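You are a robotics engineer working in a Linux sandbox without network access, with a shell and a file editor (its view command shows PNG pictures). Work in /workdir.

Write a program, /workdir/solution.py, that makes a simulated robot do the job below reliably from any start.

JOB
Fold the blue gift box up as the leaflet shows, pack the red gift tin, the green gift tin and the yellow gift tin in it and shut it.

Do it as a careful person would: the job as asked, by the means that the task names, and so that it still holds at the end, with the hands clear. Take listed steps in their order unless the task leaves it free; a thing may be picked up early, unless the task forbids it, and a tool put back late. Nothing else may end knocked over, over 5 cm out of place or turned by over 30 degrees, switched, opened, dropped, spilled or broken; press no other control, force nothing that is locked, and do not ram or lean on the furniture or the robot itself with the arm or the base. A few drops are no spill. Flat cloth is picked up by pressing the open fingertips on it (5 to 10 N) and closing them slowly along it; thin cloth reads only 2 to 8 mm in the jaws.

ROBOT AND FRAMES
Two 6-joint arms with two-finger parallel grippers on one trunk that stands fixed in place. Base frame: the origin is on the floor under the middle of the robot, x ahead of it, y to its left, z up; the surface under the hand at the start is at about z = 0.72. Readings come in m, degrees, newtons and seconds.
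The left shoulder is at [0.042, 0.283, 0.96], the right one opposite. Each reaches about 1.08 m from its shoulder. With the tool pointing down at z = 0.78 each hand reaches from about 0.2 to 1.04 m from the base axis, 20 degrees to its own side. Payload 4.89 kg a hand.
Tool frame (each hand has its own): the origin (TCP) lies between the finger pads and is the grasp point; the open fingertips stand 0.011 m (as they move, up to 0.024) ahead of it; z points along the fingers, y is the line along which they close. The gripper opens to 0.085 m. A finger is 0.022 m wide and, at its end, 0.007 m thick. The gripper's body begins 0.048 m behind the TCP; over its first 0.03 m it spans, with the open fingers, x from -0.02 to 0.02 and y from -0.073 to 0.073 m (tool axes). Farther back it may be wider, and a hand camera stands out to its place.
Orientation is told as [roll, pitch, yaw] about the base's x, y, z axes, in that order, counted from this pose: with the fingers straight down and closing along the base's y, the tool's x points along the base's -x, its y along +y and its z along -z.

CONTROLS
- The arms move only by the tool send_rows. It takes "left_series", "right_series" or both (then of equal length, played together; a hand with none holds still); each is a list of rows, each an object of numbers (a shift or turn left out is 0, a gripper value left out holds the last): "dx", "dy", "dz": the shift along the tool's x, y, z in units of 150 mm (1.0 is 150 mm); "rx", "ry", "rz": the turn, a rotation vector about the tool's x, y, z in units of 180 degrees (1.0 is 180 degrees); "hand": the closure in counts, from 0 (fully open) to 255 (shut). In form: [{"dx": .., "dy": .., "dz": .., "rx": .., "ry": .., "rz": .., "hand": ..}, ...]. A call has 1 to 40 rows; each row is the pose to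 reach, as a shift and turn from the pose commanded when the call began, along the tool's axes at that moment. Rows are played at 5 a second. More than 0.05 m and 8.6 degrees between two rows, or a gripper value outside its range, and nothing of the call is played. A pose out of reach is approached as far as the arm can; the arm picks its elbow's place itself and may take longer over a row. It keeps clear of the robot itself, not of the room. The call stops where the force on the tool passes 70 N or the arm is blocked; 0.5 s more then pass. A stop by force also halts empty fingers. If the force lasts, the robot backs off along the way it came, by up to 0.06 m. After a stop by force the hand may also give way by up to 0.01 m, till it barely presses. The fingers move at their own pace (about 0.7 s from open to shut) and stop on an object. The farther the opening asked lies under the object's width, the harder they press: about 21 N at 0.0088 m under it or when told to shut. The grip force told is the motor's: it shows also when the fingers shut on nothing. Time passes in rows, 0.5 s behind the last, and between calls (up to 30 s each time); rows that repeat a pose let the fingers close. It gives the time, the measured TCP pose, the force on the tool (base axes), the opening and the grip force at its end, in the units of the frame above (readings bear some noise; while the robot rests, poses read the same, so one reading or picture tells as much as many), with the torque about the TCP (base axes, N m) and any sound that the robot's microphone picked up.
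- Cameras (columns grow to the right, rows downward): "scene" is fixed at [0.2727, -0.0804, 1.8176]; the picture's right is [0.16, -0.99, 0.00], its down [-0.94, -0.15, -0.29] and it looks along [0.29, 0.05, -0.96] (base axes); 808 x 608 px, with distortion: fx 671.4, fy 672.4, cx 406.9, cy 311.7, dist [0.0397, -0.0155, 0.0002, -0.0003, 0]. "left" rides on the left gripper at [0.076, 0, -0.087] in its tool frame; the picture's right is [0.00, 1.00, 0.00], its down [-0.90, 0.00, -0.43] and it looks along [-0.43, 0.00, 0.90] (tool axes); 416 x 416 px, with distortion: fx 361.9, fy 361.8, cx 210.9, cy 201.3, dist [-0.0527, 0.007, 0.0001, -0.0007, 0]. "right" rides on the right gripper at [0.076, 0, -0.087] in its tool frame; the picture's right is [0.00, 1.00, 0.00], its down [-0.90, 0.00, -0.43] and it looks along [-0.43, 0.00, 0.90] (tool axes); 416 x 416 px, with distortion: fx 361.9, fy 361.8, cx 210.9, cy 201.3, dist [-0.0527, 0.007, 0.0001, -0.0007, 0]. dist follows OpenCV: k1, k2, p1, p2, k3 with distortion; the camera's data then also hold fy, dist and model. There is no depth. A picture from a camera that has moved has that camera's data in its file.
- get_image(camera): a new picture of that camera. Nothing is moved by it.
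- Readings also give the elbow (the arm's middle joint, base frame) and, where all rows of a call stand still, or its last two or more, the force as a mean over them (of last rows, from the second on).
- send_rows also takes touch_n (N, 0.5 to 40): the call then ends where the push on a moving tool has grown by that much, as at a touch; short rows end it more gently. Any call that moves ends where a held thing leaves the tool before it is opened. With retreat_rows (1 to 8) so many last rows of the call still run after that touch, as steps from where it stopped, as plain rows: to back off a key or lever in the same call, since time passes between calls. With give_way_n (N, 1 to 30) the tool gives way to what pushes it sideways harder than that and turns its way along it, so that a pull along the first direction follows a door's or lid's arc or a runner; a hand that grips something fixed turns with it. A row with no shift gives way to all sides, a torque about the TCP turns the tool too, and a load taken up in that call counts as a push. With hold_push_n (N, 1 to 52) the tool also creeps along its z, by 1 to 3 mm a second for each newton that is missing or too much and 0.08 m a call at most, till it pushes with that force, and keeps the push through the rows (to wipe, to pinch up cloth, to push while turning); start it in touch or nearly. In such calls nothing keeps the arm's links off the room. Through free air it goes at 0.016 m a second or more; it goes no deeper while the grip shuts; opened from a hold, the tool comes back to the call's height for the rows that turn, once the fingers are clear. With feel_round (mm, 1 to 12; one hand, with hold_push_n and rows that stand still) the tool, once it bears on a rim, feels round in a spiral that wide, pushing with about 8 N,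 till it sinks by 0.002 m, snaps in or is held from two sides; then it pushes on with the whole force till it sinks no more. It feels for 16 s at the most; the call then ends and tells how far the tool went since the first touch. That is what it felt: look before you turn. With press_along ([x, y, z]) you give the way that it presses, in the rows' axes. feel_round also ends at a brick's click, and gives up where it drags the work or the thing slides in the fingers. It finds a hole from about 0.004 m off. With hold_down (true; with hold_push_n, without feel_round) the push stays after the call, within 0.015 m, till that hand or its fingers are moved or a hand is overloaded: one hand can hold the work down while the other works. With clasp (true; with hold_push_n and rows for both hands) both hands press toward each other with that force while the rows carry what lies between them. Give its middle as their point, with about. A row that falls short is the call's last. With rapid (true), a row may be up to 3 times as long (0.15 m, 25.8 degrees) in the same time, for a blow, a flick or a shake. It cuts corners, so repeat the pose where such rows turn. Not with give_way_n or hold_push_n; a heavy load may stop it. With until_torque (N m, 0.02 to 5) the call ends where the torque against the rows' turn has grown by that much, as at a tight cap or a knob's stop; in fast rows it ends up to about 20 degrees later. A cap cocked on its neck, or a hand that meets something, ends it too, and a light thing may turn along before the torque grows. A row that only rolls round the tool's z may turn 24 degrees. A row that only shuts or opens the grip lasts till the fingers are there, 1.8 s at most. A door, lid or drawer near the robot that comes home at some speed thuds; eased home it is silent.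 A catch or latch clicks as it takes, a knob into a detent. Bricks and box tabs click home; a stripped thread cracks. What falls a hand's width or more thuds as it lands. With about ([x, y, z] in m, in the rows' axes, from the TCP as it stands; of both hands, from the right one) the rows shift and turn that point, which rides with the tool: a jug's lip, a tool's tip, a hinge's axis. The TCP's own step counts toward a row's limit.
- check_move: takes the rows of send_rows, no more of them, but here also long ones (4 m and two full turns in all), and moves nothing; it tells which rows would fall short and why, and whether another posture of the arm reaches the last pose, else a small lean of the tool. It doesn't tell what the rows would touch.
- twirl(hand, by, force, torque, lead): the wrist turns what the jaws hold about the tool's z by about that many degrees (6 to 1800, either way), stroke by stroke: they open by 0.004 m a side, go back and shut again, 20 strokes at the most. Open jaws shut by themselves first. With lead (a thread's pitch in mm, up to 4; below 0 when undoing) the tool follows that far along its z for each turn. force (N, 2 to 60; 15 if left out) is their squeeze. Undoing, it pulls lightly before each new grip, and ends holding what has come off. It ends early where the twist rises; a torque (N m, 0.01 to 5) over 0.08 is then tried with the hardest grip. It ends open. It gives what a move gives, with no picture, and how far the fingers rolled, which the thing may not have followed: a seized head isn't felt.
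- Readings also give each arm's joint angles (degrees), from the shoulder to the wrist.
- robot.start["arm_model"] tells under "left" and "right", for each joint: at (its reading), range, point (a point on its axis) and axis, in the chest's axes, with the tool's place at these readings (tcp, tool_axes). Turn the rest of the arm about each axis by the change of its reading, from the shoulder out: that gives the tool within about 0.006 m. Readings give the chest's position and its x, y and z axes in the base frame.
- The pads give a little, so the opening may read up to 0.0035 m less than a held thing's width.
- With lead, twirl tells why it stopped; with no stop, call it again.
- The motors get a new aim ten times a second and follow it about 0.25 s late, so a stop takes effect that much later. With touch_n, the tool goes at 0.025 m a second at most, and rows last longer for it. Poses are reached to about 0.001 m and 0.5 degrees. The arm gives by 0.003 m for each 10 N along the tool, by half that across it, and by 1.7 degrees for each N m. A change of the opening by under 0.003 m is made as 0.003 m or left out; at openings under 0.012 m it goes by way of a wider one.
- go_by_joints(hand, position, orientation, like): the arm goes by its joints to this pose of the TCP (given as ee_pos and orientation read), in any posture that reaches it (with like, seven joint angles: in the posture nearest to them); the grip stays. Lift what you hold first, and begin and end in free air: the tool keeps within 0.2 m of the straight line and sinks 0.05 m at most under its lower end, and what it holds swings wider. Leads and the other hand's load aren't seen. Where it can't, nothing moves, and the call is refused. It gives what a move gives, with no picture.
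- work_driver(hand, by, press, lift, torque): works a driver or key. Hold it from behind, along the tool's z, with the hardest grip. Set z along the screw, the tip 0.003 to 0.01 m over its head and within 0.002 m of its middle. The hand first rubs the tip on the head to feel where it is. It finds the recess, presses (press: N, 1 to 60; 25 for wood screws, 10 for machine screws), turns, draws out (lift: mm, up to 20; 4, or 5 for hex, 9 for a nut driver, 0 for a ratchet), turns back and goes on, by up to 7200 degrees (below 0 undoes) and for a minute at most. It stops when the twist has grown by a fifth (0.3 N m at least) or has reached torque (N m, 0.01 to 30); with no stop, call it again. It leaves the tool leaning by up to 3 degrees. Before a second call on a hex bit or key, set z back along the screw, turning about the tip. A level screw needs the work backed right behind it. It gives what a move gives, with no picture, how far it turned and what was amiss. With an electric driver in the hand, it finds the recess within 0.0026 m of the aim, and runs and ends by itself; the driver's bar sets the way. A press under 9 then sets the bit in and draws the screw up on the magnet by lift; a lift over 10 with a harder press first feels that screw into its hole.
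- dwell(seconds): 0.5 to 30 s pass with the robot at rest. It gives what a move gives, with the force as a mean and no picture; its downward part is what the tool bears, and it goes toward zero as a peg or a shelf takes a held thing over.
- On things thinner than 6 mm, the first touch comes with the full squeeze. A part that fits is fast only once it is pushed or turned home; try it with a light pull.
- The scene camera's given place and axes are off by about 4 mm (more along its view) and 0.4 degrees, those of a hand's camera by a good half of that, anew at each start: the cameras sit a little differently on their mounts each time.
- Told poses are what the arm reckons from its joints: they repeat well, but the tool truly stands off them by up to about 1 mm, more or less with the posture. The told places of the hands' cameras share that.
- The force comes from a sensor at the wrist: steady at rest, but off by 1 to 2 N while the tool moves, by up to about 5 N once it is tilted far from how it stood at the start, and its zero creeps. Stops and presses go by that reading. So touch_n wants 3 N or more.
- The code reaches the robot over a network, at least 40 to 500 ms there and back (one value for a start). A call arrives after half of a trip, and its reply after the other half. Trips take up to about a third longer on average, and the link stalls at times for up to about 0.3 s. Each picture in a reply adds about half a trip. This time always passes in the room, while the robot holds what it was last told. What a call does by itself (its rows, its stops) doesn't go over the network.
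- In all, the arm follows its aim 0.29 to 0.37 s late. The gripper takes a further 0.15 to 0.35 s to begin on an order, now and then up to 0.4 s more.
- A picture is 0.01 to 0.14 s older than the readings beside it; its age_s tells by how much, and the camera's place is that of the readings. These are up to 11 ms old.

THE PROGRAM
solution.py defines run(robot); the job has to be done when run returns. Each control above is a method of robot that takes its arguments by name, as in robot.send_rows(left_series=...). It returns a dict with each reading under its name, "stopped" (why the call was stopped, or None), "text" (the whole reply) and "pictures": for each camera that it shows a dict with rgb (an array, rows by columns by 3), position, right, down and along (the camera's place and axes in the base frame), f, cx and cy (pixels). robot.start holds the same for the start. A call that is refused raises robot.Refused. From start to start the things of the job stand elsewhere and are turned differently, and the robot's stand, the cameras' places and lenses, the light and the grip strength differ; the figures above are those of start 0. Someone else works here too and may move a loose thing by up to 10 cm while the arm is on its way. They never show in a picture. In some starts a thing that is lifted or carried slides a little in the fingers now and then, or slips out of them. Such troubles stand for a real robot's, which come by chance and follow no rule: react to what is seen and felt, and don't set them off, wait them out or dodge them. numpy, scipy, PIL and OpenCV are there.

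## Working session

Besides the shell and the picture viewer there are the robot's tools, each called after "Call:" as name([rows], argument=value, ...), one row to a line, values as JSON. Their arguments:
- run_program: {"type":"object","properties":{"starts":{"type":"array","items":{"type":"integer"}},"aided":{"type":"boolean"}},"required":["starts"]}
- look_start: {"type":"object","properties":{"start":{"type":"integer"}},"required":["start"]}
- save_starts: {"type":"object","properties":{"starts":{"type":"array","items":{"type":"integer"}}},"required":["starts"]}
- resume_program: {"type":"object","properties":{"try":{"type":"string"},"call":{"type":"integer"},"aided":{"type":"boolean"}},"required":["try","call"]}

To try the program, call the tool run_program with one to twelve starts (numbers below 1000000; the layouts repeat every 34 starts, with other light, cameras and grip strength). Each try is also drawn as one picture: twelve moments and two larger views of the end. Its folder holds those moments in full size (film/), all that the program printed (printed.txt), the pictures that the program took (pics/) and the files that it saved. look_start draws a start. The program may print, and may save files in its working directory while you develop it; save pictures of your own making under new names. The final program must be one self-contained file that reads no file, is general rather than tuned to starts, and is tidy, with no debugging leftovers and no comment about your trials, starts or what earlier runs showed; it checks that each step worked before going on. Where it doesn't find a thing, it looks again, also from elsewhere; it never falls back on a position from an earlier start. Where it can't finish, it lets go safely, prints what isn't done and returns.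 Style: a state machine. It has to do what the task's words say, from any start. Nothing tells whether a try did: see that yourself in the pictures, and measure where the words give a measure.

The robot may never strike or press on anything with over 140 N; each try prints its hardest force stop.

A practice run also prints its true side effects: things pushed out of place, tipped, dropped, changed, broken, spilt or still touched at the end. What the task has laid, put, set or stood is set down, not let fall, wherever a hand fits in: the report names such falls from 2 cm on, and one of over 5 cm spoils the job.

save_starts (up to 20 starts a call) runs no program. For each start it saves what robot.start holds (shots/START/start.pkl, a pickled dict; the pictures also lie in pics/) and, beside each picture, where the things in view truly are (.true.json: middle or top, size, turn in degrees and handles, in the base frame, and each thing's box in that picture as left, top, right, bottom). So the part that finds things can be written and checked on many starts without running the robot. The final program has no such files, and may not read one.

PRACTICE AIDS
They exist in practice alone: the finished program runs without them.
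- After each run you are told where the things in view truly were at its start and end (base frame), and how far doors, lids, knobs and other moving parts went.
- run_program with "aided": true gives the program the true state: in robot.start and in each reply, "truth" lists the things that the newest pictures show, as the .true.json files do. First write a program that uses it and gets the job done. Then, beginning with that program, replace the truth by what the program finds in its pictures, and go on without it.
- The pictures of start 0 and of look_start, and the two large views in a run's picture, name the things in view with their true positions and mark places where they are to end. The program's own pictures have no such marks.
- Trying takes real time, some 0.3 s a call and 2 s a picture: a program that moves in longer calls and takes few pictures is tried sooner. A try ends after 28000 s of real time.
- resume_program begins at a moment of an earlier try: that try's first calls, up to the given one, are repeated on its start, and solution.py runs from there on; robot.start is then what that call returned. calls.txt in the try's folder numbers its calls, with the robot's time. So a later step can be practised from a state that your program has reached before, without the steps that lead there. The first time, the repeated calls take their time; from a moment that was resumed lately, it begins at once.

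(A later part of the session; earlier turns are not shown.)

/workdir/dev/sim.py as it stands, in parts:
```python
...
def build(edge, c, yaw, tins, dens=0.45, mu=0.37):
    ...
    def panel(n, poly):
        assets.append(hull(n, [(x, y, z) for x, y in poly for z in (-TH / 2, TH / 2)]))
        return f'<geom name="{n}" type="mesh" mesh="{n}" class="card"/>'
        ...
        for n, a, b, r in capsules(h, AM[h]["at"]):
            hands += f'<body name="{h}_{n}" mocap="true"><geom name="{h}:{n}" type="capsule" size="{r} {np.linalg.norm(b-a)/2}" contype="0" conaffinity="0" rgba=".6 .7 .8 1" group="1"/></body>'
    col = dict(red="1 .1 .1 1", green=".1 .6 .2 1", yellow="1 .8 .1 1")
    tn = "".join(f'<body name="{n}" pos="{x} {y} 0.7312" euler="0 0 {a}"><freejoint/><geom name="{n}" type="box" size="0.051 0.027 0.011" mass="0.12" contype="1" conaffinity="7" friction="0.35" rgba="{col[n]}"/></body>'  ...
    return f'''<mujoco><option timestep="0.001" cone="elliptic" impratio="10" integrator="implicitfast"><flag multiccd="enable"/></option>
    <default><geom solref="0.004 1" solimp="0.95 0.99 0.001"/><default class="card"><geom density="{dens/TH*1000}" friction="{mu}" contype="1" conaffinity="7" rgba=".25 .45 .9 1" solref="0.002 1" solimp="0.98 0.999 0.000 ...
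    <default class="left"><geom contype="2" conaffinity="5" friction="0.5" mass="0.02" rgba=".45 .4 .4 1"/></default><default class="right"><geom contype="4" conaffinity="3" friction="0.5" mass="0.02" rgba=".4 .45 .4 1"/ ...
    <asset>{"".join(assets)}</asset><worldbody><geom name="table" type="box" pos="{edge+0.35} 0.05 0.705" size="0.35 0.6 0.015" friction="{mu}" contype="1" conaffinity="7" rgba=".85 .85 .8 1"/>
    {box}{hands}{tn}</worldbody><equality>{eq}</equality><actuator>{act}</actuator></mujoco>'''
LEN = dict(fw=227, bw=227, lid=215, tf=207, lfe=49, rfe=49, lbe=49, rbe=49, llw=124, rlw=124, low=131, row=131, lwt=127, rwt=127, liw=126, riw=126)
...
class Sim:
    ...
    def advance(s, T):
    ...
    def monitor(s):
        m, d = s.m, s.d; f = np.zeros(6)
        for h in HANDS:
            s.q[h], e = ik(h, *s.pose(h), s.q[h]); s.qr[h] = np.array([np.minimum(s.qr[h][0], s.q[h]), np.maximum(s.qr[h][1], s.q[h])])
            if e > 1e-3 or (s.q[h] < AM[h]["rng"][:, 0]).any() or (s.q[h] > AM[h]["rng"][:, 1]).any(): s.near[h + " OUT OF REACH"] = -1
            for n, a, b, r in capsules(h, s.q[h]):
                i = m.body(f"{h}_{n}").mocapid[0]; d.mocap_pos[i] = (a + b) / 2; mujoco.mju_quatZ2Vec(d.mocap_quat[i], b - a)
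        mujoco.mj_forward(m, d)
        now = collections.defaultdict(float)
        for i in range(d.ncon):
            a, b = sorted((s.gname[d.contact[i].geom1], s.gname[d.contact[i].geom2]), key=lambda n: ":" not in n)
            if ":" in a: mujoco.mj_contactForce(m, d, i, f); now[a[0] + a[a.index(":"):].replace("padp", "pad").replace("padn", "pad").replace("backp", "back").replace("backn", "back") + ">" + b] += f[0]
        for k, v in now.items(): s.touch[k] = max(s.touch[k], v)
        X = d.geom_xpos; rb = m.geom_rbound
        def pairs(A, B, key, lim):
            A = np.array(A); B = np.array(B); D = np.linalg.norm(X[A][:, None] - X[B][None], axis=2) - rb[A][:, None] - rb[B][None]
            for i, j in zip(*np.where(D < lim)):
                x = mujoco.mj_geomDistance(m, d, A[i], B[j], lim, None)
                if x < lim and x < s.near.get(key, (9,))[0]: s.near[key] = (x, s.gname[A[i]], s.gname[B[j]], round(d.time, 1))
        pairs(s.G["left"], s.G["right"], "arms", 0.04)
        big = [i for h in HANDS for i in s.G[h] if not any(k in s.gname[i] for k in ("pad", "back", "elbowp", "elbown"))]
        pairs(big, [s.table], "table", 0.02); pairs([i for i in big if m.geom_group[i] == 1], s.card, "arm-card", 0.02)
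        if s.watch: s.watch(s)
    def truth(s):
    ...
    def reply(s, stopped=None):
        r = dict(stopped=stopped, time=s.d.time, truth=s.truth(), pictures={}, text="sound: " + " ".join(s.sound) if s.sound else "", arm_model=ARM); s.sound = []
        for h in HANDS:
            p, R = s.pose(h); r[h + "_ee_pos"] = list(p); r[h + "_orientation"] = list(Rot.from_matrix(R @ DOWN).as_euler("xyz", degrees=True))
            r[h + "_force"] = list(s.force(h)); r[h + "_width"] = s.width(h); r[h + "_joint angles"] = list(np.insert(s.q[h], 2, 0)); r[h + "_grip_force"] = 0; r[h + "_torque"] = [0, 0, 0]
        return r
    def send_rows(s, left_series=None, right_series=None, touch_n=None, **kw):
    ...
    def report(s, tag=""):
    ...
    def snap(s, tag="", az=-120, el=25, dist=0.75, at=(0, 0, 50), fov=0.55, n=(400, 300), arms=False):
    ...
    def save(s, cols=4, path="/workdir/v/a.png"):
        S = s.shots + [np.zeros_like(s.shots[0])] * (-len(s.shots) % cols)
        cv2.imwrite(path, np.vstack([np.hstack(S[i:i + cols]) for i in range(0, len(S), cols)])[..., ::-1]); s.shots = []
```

View /workdir/v/a.png

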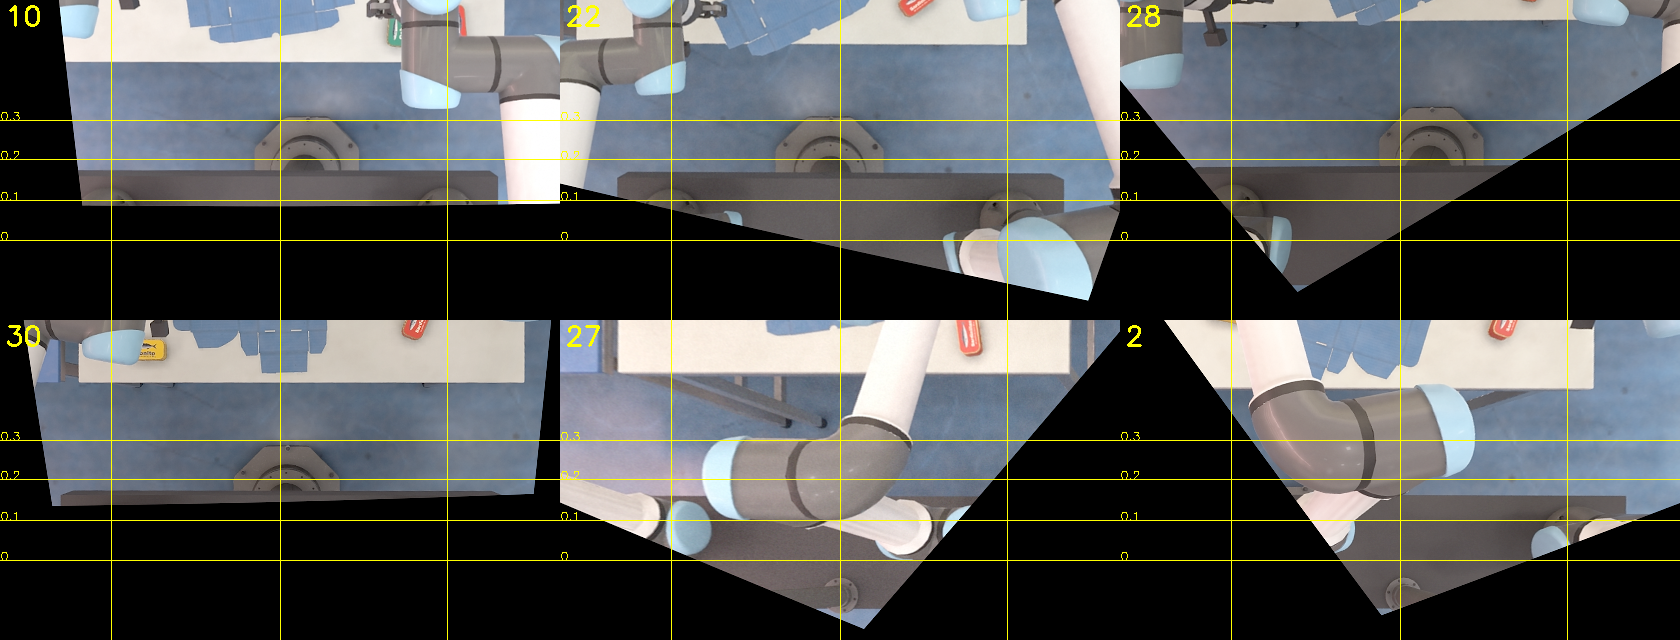

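```bash
cd /workdir/dev && python3 - <<'EOF'
s=open('sim.py').read()
s=s.replace('''    {box}{hands}{tn}''','''    <geom name="bar" type="box" pos="0.022 0 0.74" size="0.143 0.56 0.06" contype="0" conaffinity="0" group="1" rgba=".3 .3 .3 1"/>
    <geom name="leaflet" type="box" pos="{edge+0.42+0.115} {c[1]-0.3} 0.815" euler="0 -40 0" size="0.15 0.24 0.003" contype="0" conaffinity="0" group="1" rgba=".9 .8 .7 1"/>
    {box}{hands}{tn}''')
s=s.replace('''        if s.watch: s.watch(s)''','''        pairs([i for i in big if "upper" not in s.gname[i]], [s.gname.index("bar"), s.gname.index("leaflet")], "room", 0.04)
        if s.watch: s.watch(s)''')
s+='''    def dump(s, name, extra=None):
        pickle.dump((s.d.qpos.copy(), s.d.qvel.copy(), s.d.time, s.m.qpos_spring.copy(), {k: getattr(s, k) for k in ("peak", "rest", "lock", "cmd", "q", "grip", "gnow")}, extra), open(f"/workdir/dev/st_{name}.pkl", "wb"))
    def load(s, name):
        s.d.qpos[:], s.d.qvel[:], s.d.time, s.m.qpos_spring[:], D, extra = pickle.load(open(f"/workdir/dev/st_{name}.pkl", "rb")); s.__dict__.update(D); s.advance(0.01); s.start = s.reply(); return extra
'''
open('sim.py','w').write(s)
EOF
cat > p1_motion.py <<'EOF'
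import math

import cv2
import numpy as np
from scipy import optimize
from scipy.spatial.transform import Rotation

TABLE = 0.72
HAND = {-1: "left", 1: "right"}
LEFT, RIGHT = -1, 1
DOWN = np.diag([-1.0, 1.0, -1.0])
FAST, STEADY, SLOW = 45, 15, 6          # mm for each row
WIDEST = 85


class Setback(Exception):
    """A step did not go as planned."""


def sin(degrees):
    return math.sin(math.radians(degrees))


def cos(degrees):
    return math.cos(math.radians(degrees))


def wrap(degrees, period=360.0):
    return (degrees + period / 2) % period - period / 2


def turn_matrix(degrees):
    return np.array([[cos(degrees), -sin(degrees)], [sin(degrees), cos(degrees)]])


def sweep(first, last, step=8.0):
    """Evenly spaced values from first to last."""
    return np.linspace(first, last, max(2, math.ceil(abs(last - first) / step) + 1))


# ---------------------------------------------------------------- moving the hands
# A waypoint is [x, y, z of the fingertips' middle (m), spin, lean to +x, lean to +y (degrees),
# opening (mm), pace (mm a row)]. At spin 0 the hand's camera is on the robot's side.

def tip_ahead(opening):
    """How far the fingertips stand ahead of the TCP (m)."""
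    return (math.sqrt(57.5 ** 2 - (opening / 2 - 5.7) ** 2) - 33.0) / 1000


def tool_pose(way):
    lean = Rotation.from_rotvec([-way[5], way[4], 0.0], degrees=True)
    axes = (lean * Rotation.from_euler("z", way[3], degrees=True)).as_matrix() @ DOWN
    return way[:3] - axes[:, 2] * tip_ahead(way[6]), axes


class Frame:
    """A level frame on the table, in mm: u to the right, v away from the robot at turn 0."""

    def __init__(self, x, y, turn, mirror=1):
        self.origin, self.turn, self.mirror = np.array([x, y], float), turn, mirror
        self.axes = turn_matrix(turn) @ np.array([[0.0, 1.0], [-mirror, 0.0]])

    def side(self, side):
        """The same frame with u toward that side's hand."""
        return Frame(*self.origin, self.turn, side)

    def world(self, points):
        points = np.asarray(points, float) / 1000
        flat = self.origin + points[..., :2] @ self.axes.T
        return flat if points.shape[-1] == 2 else np.concatenate([flat, TABLE + points[..., 2:]], -1)

    def local(self, xy):
        return (np.asarray(xy)[..., :2] - self.origin) @ self.axes * 1000

    def at(self, u, v, z, spin=0.0, lean=(0.0, 0.0), opening=0.0, pace=STEADY):
        return np.array([*self.world([u, v, z]), self.turn + self.mirror * spin,
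                         *self.axes @ lean, opening, pace])


class Arms:
    """Plays waypoint paths as rows and keeps track of the commanded poses."""

    def __init__(self, robot):
        self.robot, self.reply = robot, robot.start
        self.way = {side: self.measured(side) for side in HAND}
        self.clicks = 0

    def reading(self, side, name):
        return np.array(self.reply[f"{HAND[side]}_{name}"], float)

    def opening(self, side):
        return float(self.reading(side, "width")) * 1000

    def measured(self, side, opening=None):
        """The measured pose as a waypoint."""
        turn = Rotation.from_euler("xyz", self.reading(side, "orientation"), degrees=True)
        up = turn.apply([0.0, 0.0, 1.0])
        lean = up[:2] / max(np.hypot(*up[:2]), 1e-9) * math.degrees(math.acos(min(1.0, up[2])))
        spin = (Rotation.from_rotvec([-lean[1], lean[0], 0.0], degrees=True).inv() * turn).as_rotvec(degrees=True)[2]
        joints = self.reading(side, "joint angles")
        about = side * (joints[0] - joints[6])
        opening = min(self.opening(side), WIDEST) if opening is None else opening
        return np.array([*self.reading(side, "ee_pos") - up * tip_ahead(opening),
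                         about + wrap(spin - about), *lean, opening, FAST])

    def like(self, side, dz=0.0, z=None, opening=None, pace=STEADY):
        """The present waypoint with another height (mm) or opening."""
        way = self.way[side].copy()
        way[2] = way[2] + dz / 1000 if z is None else TABLE + z / 1000
        way[6] = way[6] if opening is None else opening
        way[7] = pace
        return way

    def rows_between(self, first, last):
        (p0, r0), (p1, r1) = tool_pose(first), tool_pose(last)
        turn = np.linalg.norm([last[3] - first[3], np.hypot(*(last[4:6] - first[4:6]))])
        turn = max(turn, math.degrees(Rotation.from_matrix(r0.T @ r1).magnitude()))
        return max(1, math.ceil(np.linalg.norm(p1 - p0) * 1000 / last[7] - 0.01), math.ceil(turn / 7.8))

    def go(self, paths, **options):
        """Plays {side: [waypoints]} together. Returns True where a touch that was asked for ended it."""
        tracks = {side: [] for side in paths}
        now = {side: self.way[side] for side in paths}
        for index in range(max(map(len, paths.values()))):
            goal = {side: path[min(index, len(path) - 1)] for side, path in paths.items()}
            count = max(self.rows_between(now[side], goal[side]) for side in paths)
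            for side in paths:
                tracks[side] += list(np.linspace(now[side], goal[side], count + 1)[1:])
            now = goal
        for first in range(0, max(map(len, tracks.values())), 40):
            part = {side: track[first:first + 40] for side, track in tracks.items()}
            series = {f"{HAND[side]}_series": self.as_rows(side, track) for side, track in part.items()}
            self.reply = self.robot.send_rows(**series, **options)
            self.clicks += "click" in self.reply["text"]
            stopped = self.reply["stopped"]
            for side, track in part.items():
                self.way[side] = self.measured(side, track[-1][6]) if stopped else track[-1]
            if stopped and "as much as was asked" in stopped:
                return True
            if stopped:
                raise Setback(f"a move was stopped: {stopped}")
        return False

    def move(self, side, *ways, **options):
        return self.go({side: ways}, **options)

    def as_rows(self, side, track):
        origin, axes = tool_pose(self.way[side])
        rows = []
        for way in track:
            position, turned = tool_pose(way)
            shift = axes.T @ (position - origin) / 0.15
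            turn = Rotation.from_matrix(axes.T @ turned).as_rotvec() / math.pi
            row = dict(zip(("dx", "dy", "dz", "rx", "ry", "rz"), map(float, [*shift, *turn])))
            rows.append({**row, "hand": float(np.clip(255 * (1 - way[6] / WIDEST), 0, 255))})
        return rows
EOF
cat > p3_fold.py <<'EOF'


# ---------------------------------------------------------------- folding
# Paths are given in the box's frame, seen from the working hand: u points to that hand's side.

CLEAR = 260             # height (mm) at which a hand passes over the standing lid
INWARD = -90            # spin with the camera toward the other hand
OUTWARD = 90
PRESS_DEPTH = 6.0       # a fingertip aimed this far under the card's top presses with some 20 N


def tip_height(lean):
    """Height of the shut fingertips' middle when their lowest edge lies on the card."""
    return CARD + 11 * sin(lean)


def push_point(hinge, toward, angle, reach, stand_off):
    """(along, z) of a point that lies behind a panel which has turned by angle about its hinge."""
    return (hinge + toward * (reach * cos(angle) + stand_off * sin(angle)),
            CARD / 2 + reach * sin(angle) - stand_off * cos(angle))


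class Folder:
    def __init__(self, arms, box):
        self.arms, self.box = arms, box

    def hold(self, side, u, v, lean=20):
        """Presses the box onto the table with the shut fingertips."""
        at = self.box.side(side).at
        pose = dict(spin=OUTWARD, lean=(lean, 0))
        self.arms.move(side, at(u + 40, v - 20, 150, **pose, pace=FAST), at(u, v, 60, **pose, pace=30),
                       at(u, v, tip_height(lean) + 6, **pose),
                       at(u, v, tip_height(lean) - PRESS_DEPTH, **pose, pace=4))

    def let_go(self, side):
        self.arms.move(side, self.arms.like(side, dz=15, pace=SLOW), self.arms.like(side, z=150, pace=30))

    def crease_back(self):
        """The left hand holds the back wall down while the right one swings the base up and back."""
        arms, left, right = self.arms, self.box.side(LEFT).at, self.box.side(RIGHT).at
        keep = dict(spin=0, lean=(0, 25))

        def under(angle, reach=172, pace=STEADY):
            lean = np.interp(angle, [0, 60, 105], [40, 40, 25])
            return right(60, *push_point(BASE_V, -1, angle, reach, 9), lean=(0, -lean), pace=pace)

        def above(angle):
            v, z = push_point(BASE_V, -1, angle, 78, -10)
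            return right(132, v, z, spin=INWARD, lean=(np.interp(angle, [0, 70], [56, 45]), 0))

        arms.go({LEFT: [left(70, 105, 120, **keep, pace=FAST), left(70, 105, 15, **keep, pace=30),
                        left(70, 105, tip_height(25) - PRESS_DEPTH, **keep, pace=5)],
                 RIGHT: [right(60, -160, 120, lean=(0, -40), pace=FAST), right(60, -150, -22, lean=(0, -40), pace=30),
                         right(60, -150, -22, lean=(0, -40))]})
        arms.move(RIGHT, under(-5), *[under(a) for a in sweep(0, 105, 5)], under(105), under(105))
        yield "up"
        arms.move(RIGHT, *[under(a, pace=25) for a in sweep(105, 35)], under(30, 230, FAST),
                  right(160, -110, 240, spin=-40, lean=(20, -15), pace=FAST),
                  right(170, 40, 240, spin=INWARD, lean=(45, 0), pace=FAST), above(75))
        yield "above"
        arms.move(RIGHT, *[above(a) for a in sweep(75, 0)],
                  right(132, -12, tip_height(56) - PRESS_DEPTH, spin=INWARD, lean=(56, 0), pace=4))
        yield "down"
        arms.move(LEFT, left(70, 100, 40, lean=(0, 10), pace=8), left(90, 80, 80, lean=(0, 0)),
                  left(110, 90, CLEAR, pace=FAST))
        yield "free"

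    def raise_back(self):
        """Overfolds the back wall, lid and all, while the right hand still holds the side panel."""
        left = self.box.side(LEFT).at

        def behind(angle, pace=STEADY, more=0):
            reach = np.interp(angle, [50, 100], [168, 105]) + more
            lean = np.interp(angle, [45, 140], [60, 5])
            return left(40, *push_point(BASE_V, 1, angle, reach, np.interp(angle, [50, 140], [11, 8])),
                        spin=OUTWARD, lean=(0, lean), pace=pace)

        self.arms.move(LEFT, left(150, 300, CLEAR, spin=OUTWARD, lean=(0, 40), pace=FAST), behind(35, FAST, 100), behind(30, 30))
        yield "behind"
        self.arms.move(LEFT, *[behind(a) for a in sweep(30, 146, 6)], behind(146), behind(146))
        yield "over"
        self.arms.move(LEFT, *[behind(a, 25) for a in sweep(146, 55)], behind(50, 30, 100),
                       left(250, 220, CLEAR, spin=OUTWARD, lean=(0, 20), pace=FAST))
        self.let_go(RIGHT)
        yield "rest"
EOF
cat > p2_model.py <<'EOF'


# ---------------------------------------------------------------- the box (mm)

CARD = 1.6
BASE_U, BASE_V = 115.8, 66.1
EOF
cat > drv.py <<'EOF'
import sys, time
from sim import *
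G = {}
exec("".join(open(f).read() for f in ("p1_motion.py", "p2_model.py", "p3_fold.py")), G); globals().update({k: v for k, v in G.items() if not k.startswith("__")})
def make(load=None, edge=0.50, off=(0, 0, 0), over=30, **kw):
    S = Sim(edge=edge, c=(edge + over / 1000, 0.03), **kw); way = S.load(load) if load else None
    A = Arms(S)
    if way: A.way = way
    F = Folder(A, Frame(edge + over / 1000 + off[0] / 1000, 0.03 + off[1] / 1000, off[2])); return S, A, F
def play(S, gen, snaps=(), **view):
    try:
        for tag in gen:
            S.report(tag)
            if snaps == "all" or tag in snaps: S.snap(tag, **view)
    except Setback as e: S.report("SETBACK " + str(e)); S.snap("setback", **view)
EOF
cat > t2.py <<'EOF'
from drv import *
S,A,F=make(edge=0.45)
V=dict(az=-10,el=15,dist=1.2,at=(0,70,110))
play(S,F.crease_back(),"all",**V); play(S,F.raise_back(),"all",**V); S.dump("back",A.way); S.save()
EOF
time python3 t2.py
```

```text
[up t=12] [573.3, 19.7, 786.9] -71.1 90.8 {'fw': 2, 'bw': 91} []
   touch {'l:pad>bw': 22.6, 'r:pad>fw': 6.1, 'l:cam>fw': 5.8}
   near {'room': (-2, 'right:cam', 'bar', 2.9)}
[above t=21] [522.6, 1.7, 761.0] -70.8 37.5 {'bw': 37} []
   touch {'l:cam>fw': 4.6, 'r:pad>fw': 5.1, 'l:pad>bw': 19.2}
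[down t=24] [509.6, -2.8, 720.8] -70.8 0.0 {} []
   touch {'l:pad>bw': 19.3, 'r:pad>base': 0.6, 'r:pad>fw': 18.9}
[free t=27] [509.6, -2.8, 720.8] -70.9 0.0 {'bw': 33} []
   touch {'r:pad>fw': 18.9, 'l:pad>bw': 1.0}
[behind t=32] [509.6, -2.8, 720.8] -70.9 0.0 {'bw': 18, 'lid': -2} []
   touch {'r:pad>fw': 18.9}
   near {'left OUT OF REACH': '!'}
   joints left [[7, 16, -8, 24, 78, -84], [15, 80, 92, 105, 89, 9]]
[over t=39] [509.6, -2.8, 720.8] -70.9 0.0 {'bw': 33} []
   touch {'r:pad>fw': 18.9, 'l:couplerp>tf': 0.3}
   near {'left OUT OF REACH': '!', 'arm-card': (-36, 'left:elbow', 'liw', 37.3), 'table': (-9, 'left:elbow', 'table', 37.1)}
   joints left [[14, 80, -114, 5, 78, -83], [25, 131, -8, 24, 88, -65]]
[rest t=46] [509.6, -2.8, 720.8] -70.9 0.0 {'bw': 33} []
   touch {'r:pad>fw': 18.9}
   near {'left OUT OF REACH': '!', 'arm-card': (-35, 'left:elbow', 'liw', 40.0), 'table': (-8, 'left:elbow', 'table', 40.0)}
   joints left [[0, 83, -114, 5, 78, -90], [25, 131, -14, 21, 90, -65]]
real	0m9.088s
user	0m9.060s
sys	0m0.100s
```

View /workdir/v/a.png

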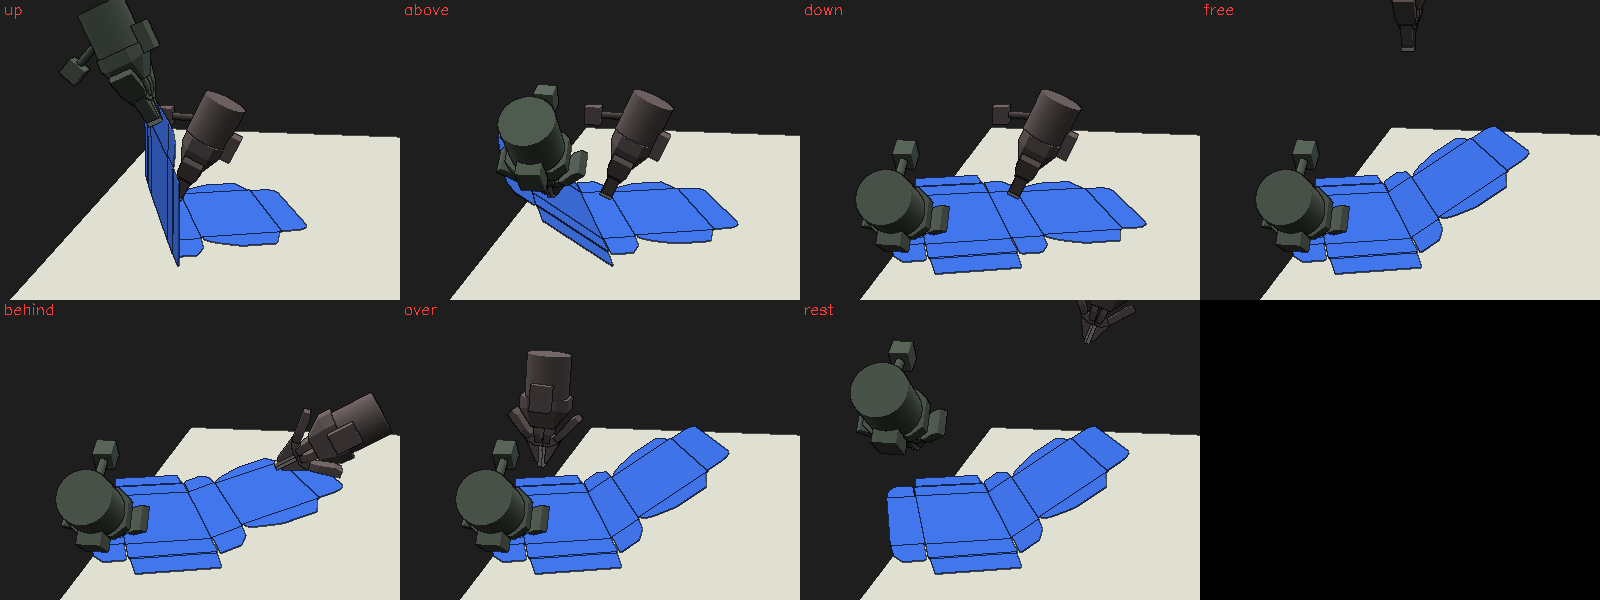

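```bash
cd /workdir; ls; ls dev runs; wc -l dev/*.py; cat dev/p1_motion.py dev/p2_model.py dev/p3_fold.py
```

```text
dev
pics
runs
shots
solution.py
start0
v
dev:
cam.py
drv.py
e1.py
e2.py
e3.py
e4.py
e5.py
e6.py
lib0.py
mont.py
p1_motion.py
p2_model.py
p3_fold.py
ref.npy
sim.py
st_back.pkl
t1.py
t2.py

runs:
003_start31
004_start31
005_start31
006_start31
007_start31
008_start31
009_start31
010_start31
   22 dev/cam.py
   15 dev/drv.py
   25 dev/e1.py
   36 dev/e2.py
   16 dev/e3.py
   34 dev/e4.py
   17 dev/e5.py
   34 dev/e6.py
   83 dev/lib0.py
   10 dev/mont.py
  156 dev/p1_motion.py
    6 dev/p2_model.py
   85 dev/p3_fold.py
  217 dev/sim.py
   14 dev/t1.py
    4 dev/t2.py
  774 total
import math

import cv2
import numpy as np
from scipy import optimize
from scipy.spatial.transform import Rotation

TABLE = 0.72
HAND = {-1: "left", 1: "right"}
LEFT, RIGHT = -1, 1
DOWN = np.diag([-1.0, 1.0, -1.0])
FAST, STEADY, SLOW = 45, 15, 6          # mm for each row
WIDEST = 85


class Setback(Exception):
    """A step did not go as planned."""


def sin(degrees):
    return math.sin(math.radians(degrees))


def cos(degrees):
    return math.cos(math.radians(degrees))


def wrap(degrees, period=360.0):
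    return (degrees + period / 2) % period - period / 2


def turn_matrix(degrees):
    return np.array([[cos(degrees), -sin(degrees)], [sin(degrees), cos(degrees)]])


def sweep(first, last, step=8.0):
    """Evenly spaced values from first to last."""
    return np.linspace(first, last, max(2, math.ceil(abs(last - first) / step) + 1))


# ---------------------------------------------------------------- moving the hands
# A waypoint is [x, y, z of the fingertips' middle (m), spin, lean to +x, lean to +y (degrees),
# opening (mm), pace (mm a row)]. At spin 0 the hand's camera is on the robot's side.

def tip_ahead(opening):
    """How far the fingertips stand ahead of the TCP (m)."""
    return (math.sqrt(57.5 ** 2 - (opening / 2 - 5.7) ** 2) - 33.0) / 1000


def tool_pose(way):
    lean = Rotation.from_rotvec([-way[5], way[4], 0.0], degrees=True)
    axes = (lean * Rotation.from_euler("z", way[3], degrees=True)).as_matrix() @ DOWN
    return way[:3] - axes[:, 2] * tip_ahead(way[6]), axes


class Frame:
    """A level frame on the table, in mm: u to the right, v away from the robot at turn 0."""

    def __init__(self, x, y, turn, mirror=1):
        self.origin, self.turn, self.mirror = np.array([x, y], float), turn, mirror
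        self.axes = turn_matrix(turn) @ np.array([[0.0, 1.0], [-mirror, 0.0]])

    def side(self, side):
        """The same frame with u toward that side's hand."""
        return Frame(*self.origin, self.turn, side)

    def world(self, points):
        points = np.asarray(points, float) / 1000
        flat = self.origin + points[..., :2] @ self.axes.T
        return flat if points.shape[-1] == 2 else np.concatenate([flat, TABLE + points[..., 2:]], -1)

    def local(self, xy):
        return (np.asarray(xy)[..., :2] - self.origin) @ self.axes * 1000

    def at(self, u, v, z, spin=0.0, lean=(0.0, 0.0), opening=0.0, pace=STEADY):
        return np.array([*self.world([u, v, z]), self.turn + self.mirror * spin,
                         *self.axes @ lean, opening, pace])


class Arms:
    """Plays waypoint paths as rows and keeps track of the commanded poses."""

    def __init__(self, robot):
        self.robot, self.reply = robot, robot.start
        self.way = {side: self.measured(side) for side in HAND}
        self.clicks = 0

    def reading(self, side, name):
        return np.array(self.reply[f"{HAND[side]}_{name}"], float)

    def opening(self, side):
        return float(self.reading(side, "width")) * 1000

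    def measured(self, side, opening=None):
        """The measured pose as a waypoint."""
        turn = Rotation.from_euler("xyz", self.reading(side, "orientation"), degrees=True)
        up = turn.apply([0.0, 0.0, 1.0])
        lean = up[:2] / max(np.hypot(*up[:2]), 1e-9) * math.degrees(math.acos(min(1.0, up[2])))
        spin = (Rotation.from_rotvec([-lean[1], lean[0], 0.0], degrees=True).inv() * turn).as_rotvec(degrees=True)[2]
        joints = self.reading(side, "joint angles")
        about = side * (joints[0] - joints[6])
        opening = min(self.opening(side), WIDEST) if opening is None else opening
        return np.array([*self.reading(side, "ee_pos") - up * tip_ahead(opening),
                         about + wrap(spin - about), *lean, opening, FAST])

    def like(self, side, dz=0.0, z=None, opening=None, pace=STEADY):
        """The present waypoint with another height (mm) or opening."""
        way = self.way[side].copy()
        way[2] = way[2] + dz / 1000 if z is None else TABLE + z / 1000
        way[6] = way[6] if opening is None else opening
        way[7] = pace
        return way

    def rows_between(self, first, last):
        (p0, r0), (p1, r1) = tool_pose(first), tool_pose(last)
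        turn = np.linalg.norm([last[3] - first[3], np.hypot(*(last[4:6] - first[4:6]))])
        turn = max(turn, math.degrees(Rotation.from_matrix(r0.T @ r1).magnitude()))
        return max(1, math.ceil(np.linalg.norm(p1 - p0) * 1000 / last[7] - 0.01), math.ceil(turn / 7.8))

    def go(self, paths, **options):
        """Plays {side: [waypoints]} together. Returns True where a touch that was asked for ended it."""
        tracks = {side: [] for side in paths}
        now = {side: self.way[side] for side in paths}
        for index in range(max(map(len, paths.values()))):
            goal = {side: path[min(index, len(path) - 1)] for side, path in paths.items()}
            count = max(self.rows_between(now[side], goal[side]) for side in paths)
            for side in paths:
                tracks[side] += list(np.linspace(now[side], goal[side], count + 1)[1:])
            now = goal
        for first in range(0, max(map(len, tracks.values())), 40):
            part = {side: track[first:first + 40] for side, track in tracks.items()}
            series = {f"{HAND[side]}_series": self.as_rows(side, track) for side, track in part.items()}
            self.reply = self.robot.send_rows(**series, **options)
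            self.clicks += "click" in self.reply["text"]
            stopped = self.reply["stopped"]
            for side, track in part.items():
                self.way[side] = self.measured(side, track[-1][6]) if stopped else track[-1]
            if stopped and "as much as was asked" in stopped:
                return True
            if stopped:
                raise Setback(f"a move was stopped: {stopped}")
        return False

    def move(self, side, *ways, **options):
        return self.go({side: ways}, **options)

    def as_rows(self, side, track):
        origin, axes = tool_pose(self.way[side])
        rows = []
        for way in track:
            position, turned = tool_pose(way)
            shift = axes.T @ (position - origin) / 0.15
            turn = Rotation.from_matrix(axes.T @ turned).as_rotvec() / math.pi
            row = dict(zip(("dx", "dy", "dz", "rx", "ry", "rz"), map(float, [*shift, *turn])))
            rows.append({**row, "hand": float(np.clip(255 * (1 - way[6] / WIDEST), 0, 255))})
        return rows


# ---------------------------------------------------------------- the box (mm)

CARD = 1.6
BASE_U, BASE_V = 115.8, 66.1


# ---------------------------------------------------------------- folding
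# Paths are given in the box's frame, seen from the working hand: u points to that hand's side.

CLEAR = 260             # height (mm) at which a hand passes over the standing lid
INWARD = -90            # spin with the camera toward the other hand
OUTWARD = 90
PRESS_DEPTH = 6.0       # a fingertip aimed this far under the card's top presses with some 20 N


def tip_height(lean):
    """Height of the shut fingertips' middle when their lowest edge lies on the card."""
    return CARD + 11 * sin(lean)


def push_point(hinge, toward, angle, reach, stand_off):
    """(along, z) of a point that lies behind a panel which has turned by angle about its hinge."""
    return (hinge + toward * (reach * cos(angle) + stand_off * sin(angle)),
            CARD / 2 + reach * sin(angle) - stand_off * cos(angle))


class Folder:
    def __init__(self, arms, box):
        self.arms, self.box = arms, box

    def hold(self, side, u, v, lean=20):
        """Presses the box onto the table with the shut fingertips."""
        at = self.box.side(side).at
        pose = dict(spin=OUTWARD, lean=(lean, 0))
        self.arms.move(side, at(u + 40, v - 20, 150, **pose, pace=FAST), at(u, v, 60, **pose, pace=30),
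                       at(u, v, tip_height(lean) + 6, **pose),
                       at(u, v, tip_height(lean) - PRESS_DEPTH, **pose, pace=4))

    def let_go(self, side):
        self.arms.move(side, self.arms.like(side, dz=15, pace=SLOW), self.arms.like(side, z=150, pace=30))

    def crease_back(self):
        """The left hand holds the back wall down while the right one swings the base up and back."""
        arms, left, right = self.arms, self.box.side(LEFT).at, self.box.side(RIGHT).at
        keep = dict(spin=0, lean=(0, 25))

        def under(angle, reach=172, pace=STEADY):
            lean = np.interp(angle, [0, 60, 105], [40, 40, 25])
            return right(60, *push_point(BASE_V, -1, angle, reach, 9), lean=(0, -lean), pace=pace)

        def above(angle):
            v, z = push_point(BASE_V, -1, angle, 78, -10)
            return right(132, v, z, spin=INWARD, lean=(np.interp(angle, [0, 70], [56, 45]), 0))

        arms.go({LEFT: [left(70, 105, 120, **keep, pace=FAST), left(70, 105, 15, **keep, pace=30),
                        left(70, 105, tip_height(25) - PRESS_DEPTH, **keep, pace=5)],
                 RIGHT: [right(60, -160, 120, lean=(0, -40), pace=FAST), right(60, -150, -22, lean=(0, -40), pace=30),
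                         right(60, -150, -22, lean=(0, -40))]})
        arms.move(RIGHT, under(-5), *[under(a) for a in sweep(0, 105, 5)], under(105), under(105))
        yield "up"
        arms.move(RIGHT, *[under(a, pace=25) for a in sweep(105, 35)], under(30, 230, FAST),
                  right(160, -110, 240, spin=-40, lean=(20, -15), pace=FAST),
                  right(170, 40, 240, spin=INWARD, lean=(45, 0), pace=FAST), above(75))
        yield "above"
        arms.move(RIGHT, *[above(a) for a in sweep(75, 0)],
                  right(132, -12, tip_height(56) - PRESS_DEPTH, spin=INWARD, lean=(56, 0), pace=4))
        yield "down"
        arms.move(LEFT, left(70, 100, 40, lean=(0, 10), pace=8), left(90, 80, 80, lean=(0, 0)),
                  left(110, 90, CLEAR, pace=FAST))
        yield "free"

    def raise_back(self):
        """Overfolds the back wall, lid and all, while the right hand still holds the side panel."""
        left = self.box.side(LEFT).at

        def behind(angle, pace=STEADY, more=0):
            reach = np.interp(angle, [50, 100], [168, 105]) + more
            lean = np.interp(angle, [45, 140], [60, 5])
            return left(40, *push_point(BASE_V, 1, angle, reach, np.interp(angle, [50, 140], [11, 8])),
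                        spin=OUTWARD, lean=(0, lean), pace=pace)

        self.arms.move(LEFT, left(150, 300, CLEAR, spin=OUTWARD, lean=(0, 40), pace=FAST), behind(35, FAST, 100), behind(30, 30))
        yield "behind"
        self.arms.move(LEFT, *[behind(a) for a in sweep(30, 146, 6)], behind(146), behind(146))
        yield "over"
        self.arms.move(LEFT, *[behind(a, 25) for a in sweep(146, 55)], behind(50, 30, 100),
                       left(250, 220, CLEAR, spin=OUTWARD, lean=(0, 20), pace=FAST))
        self.let_go(RIGHT)
        yield "rest"
```

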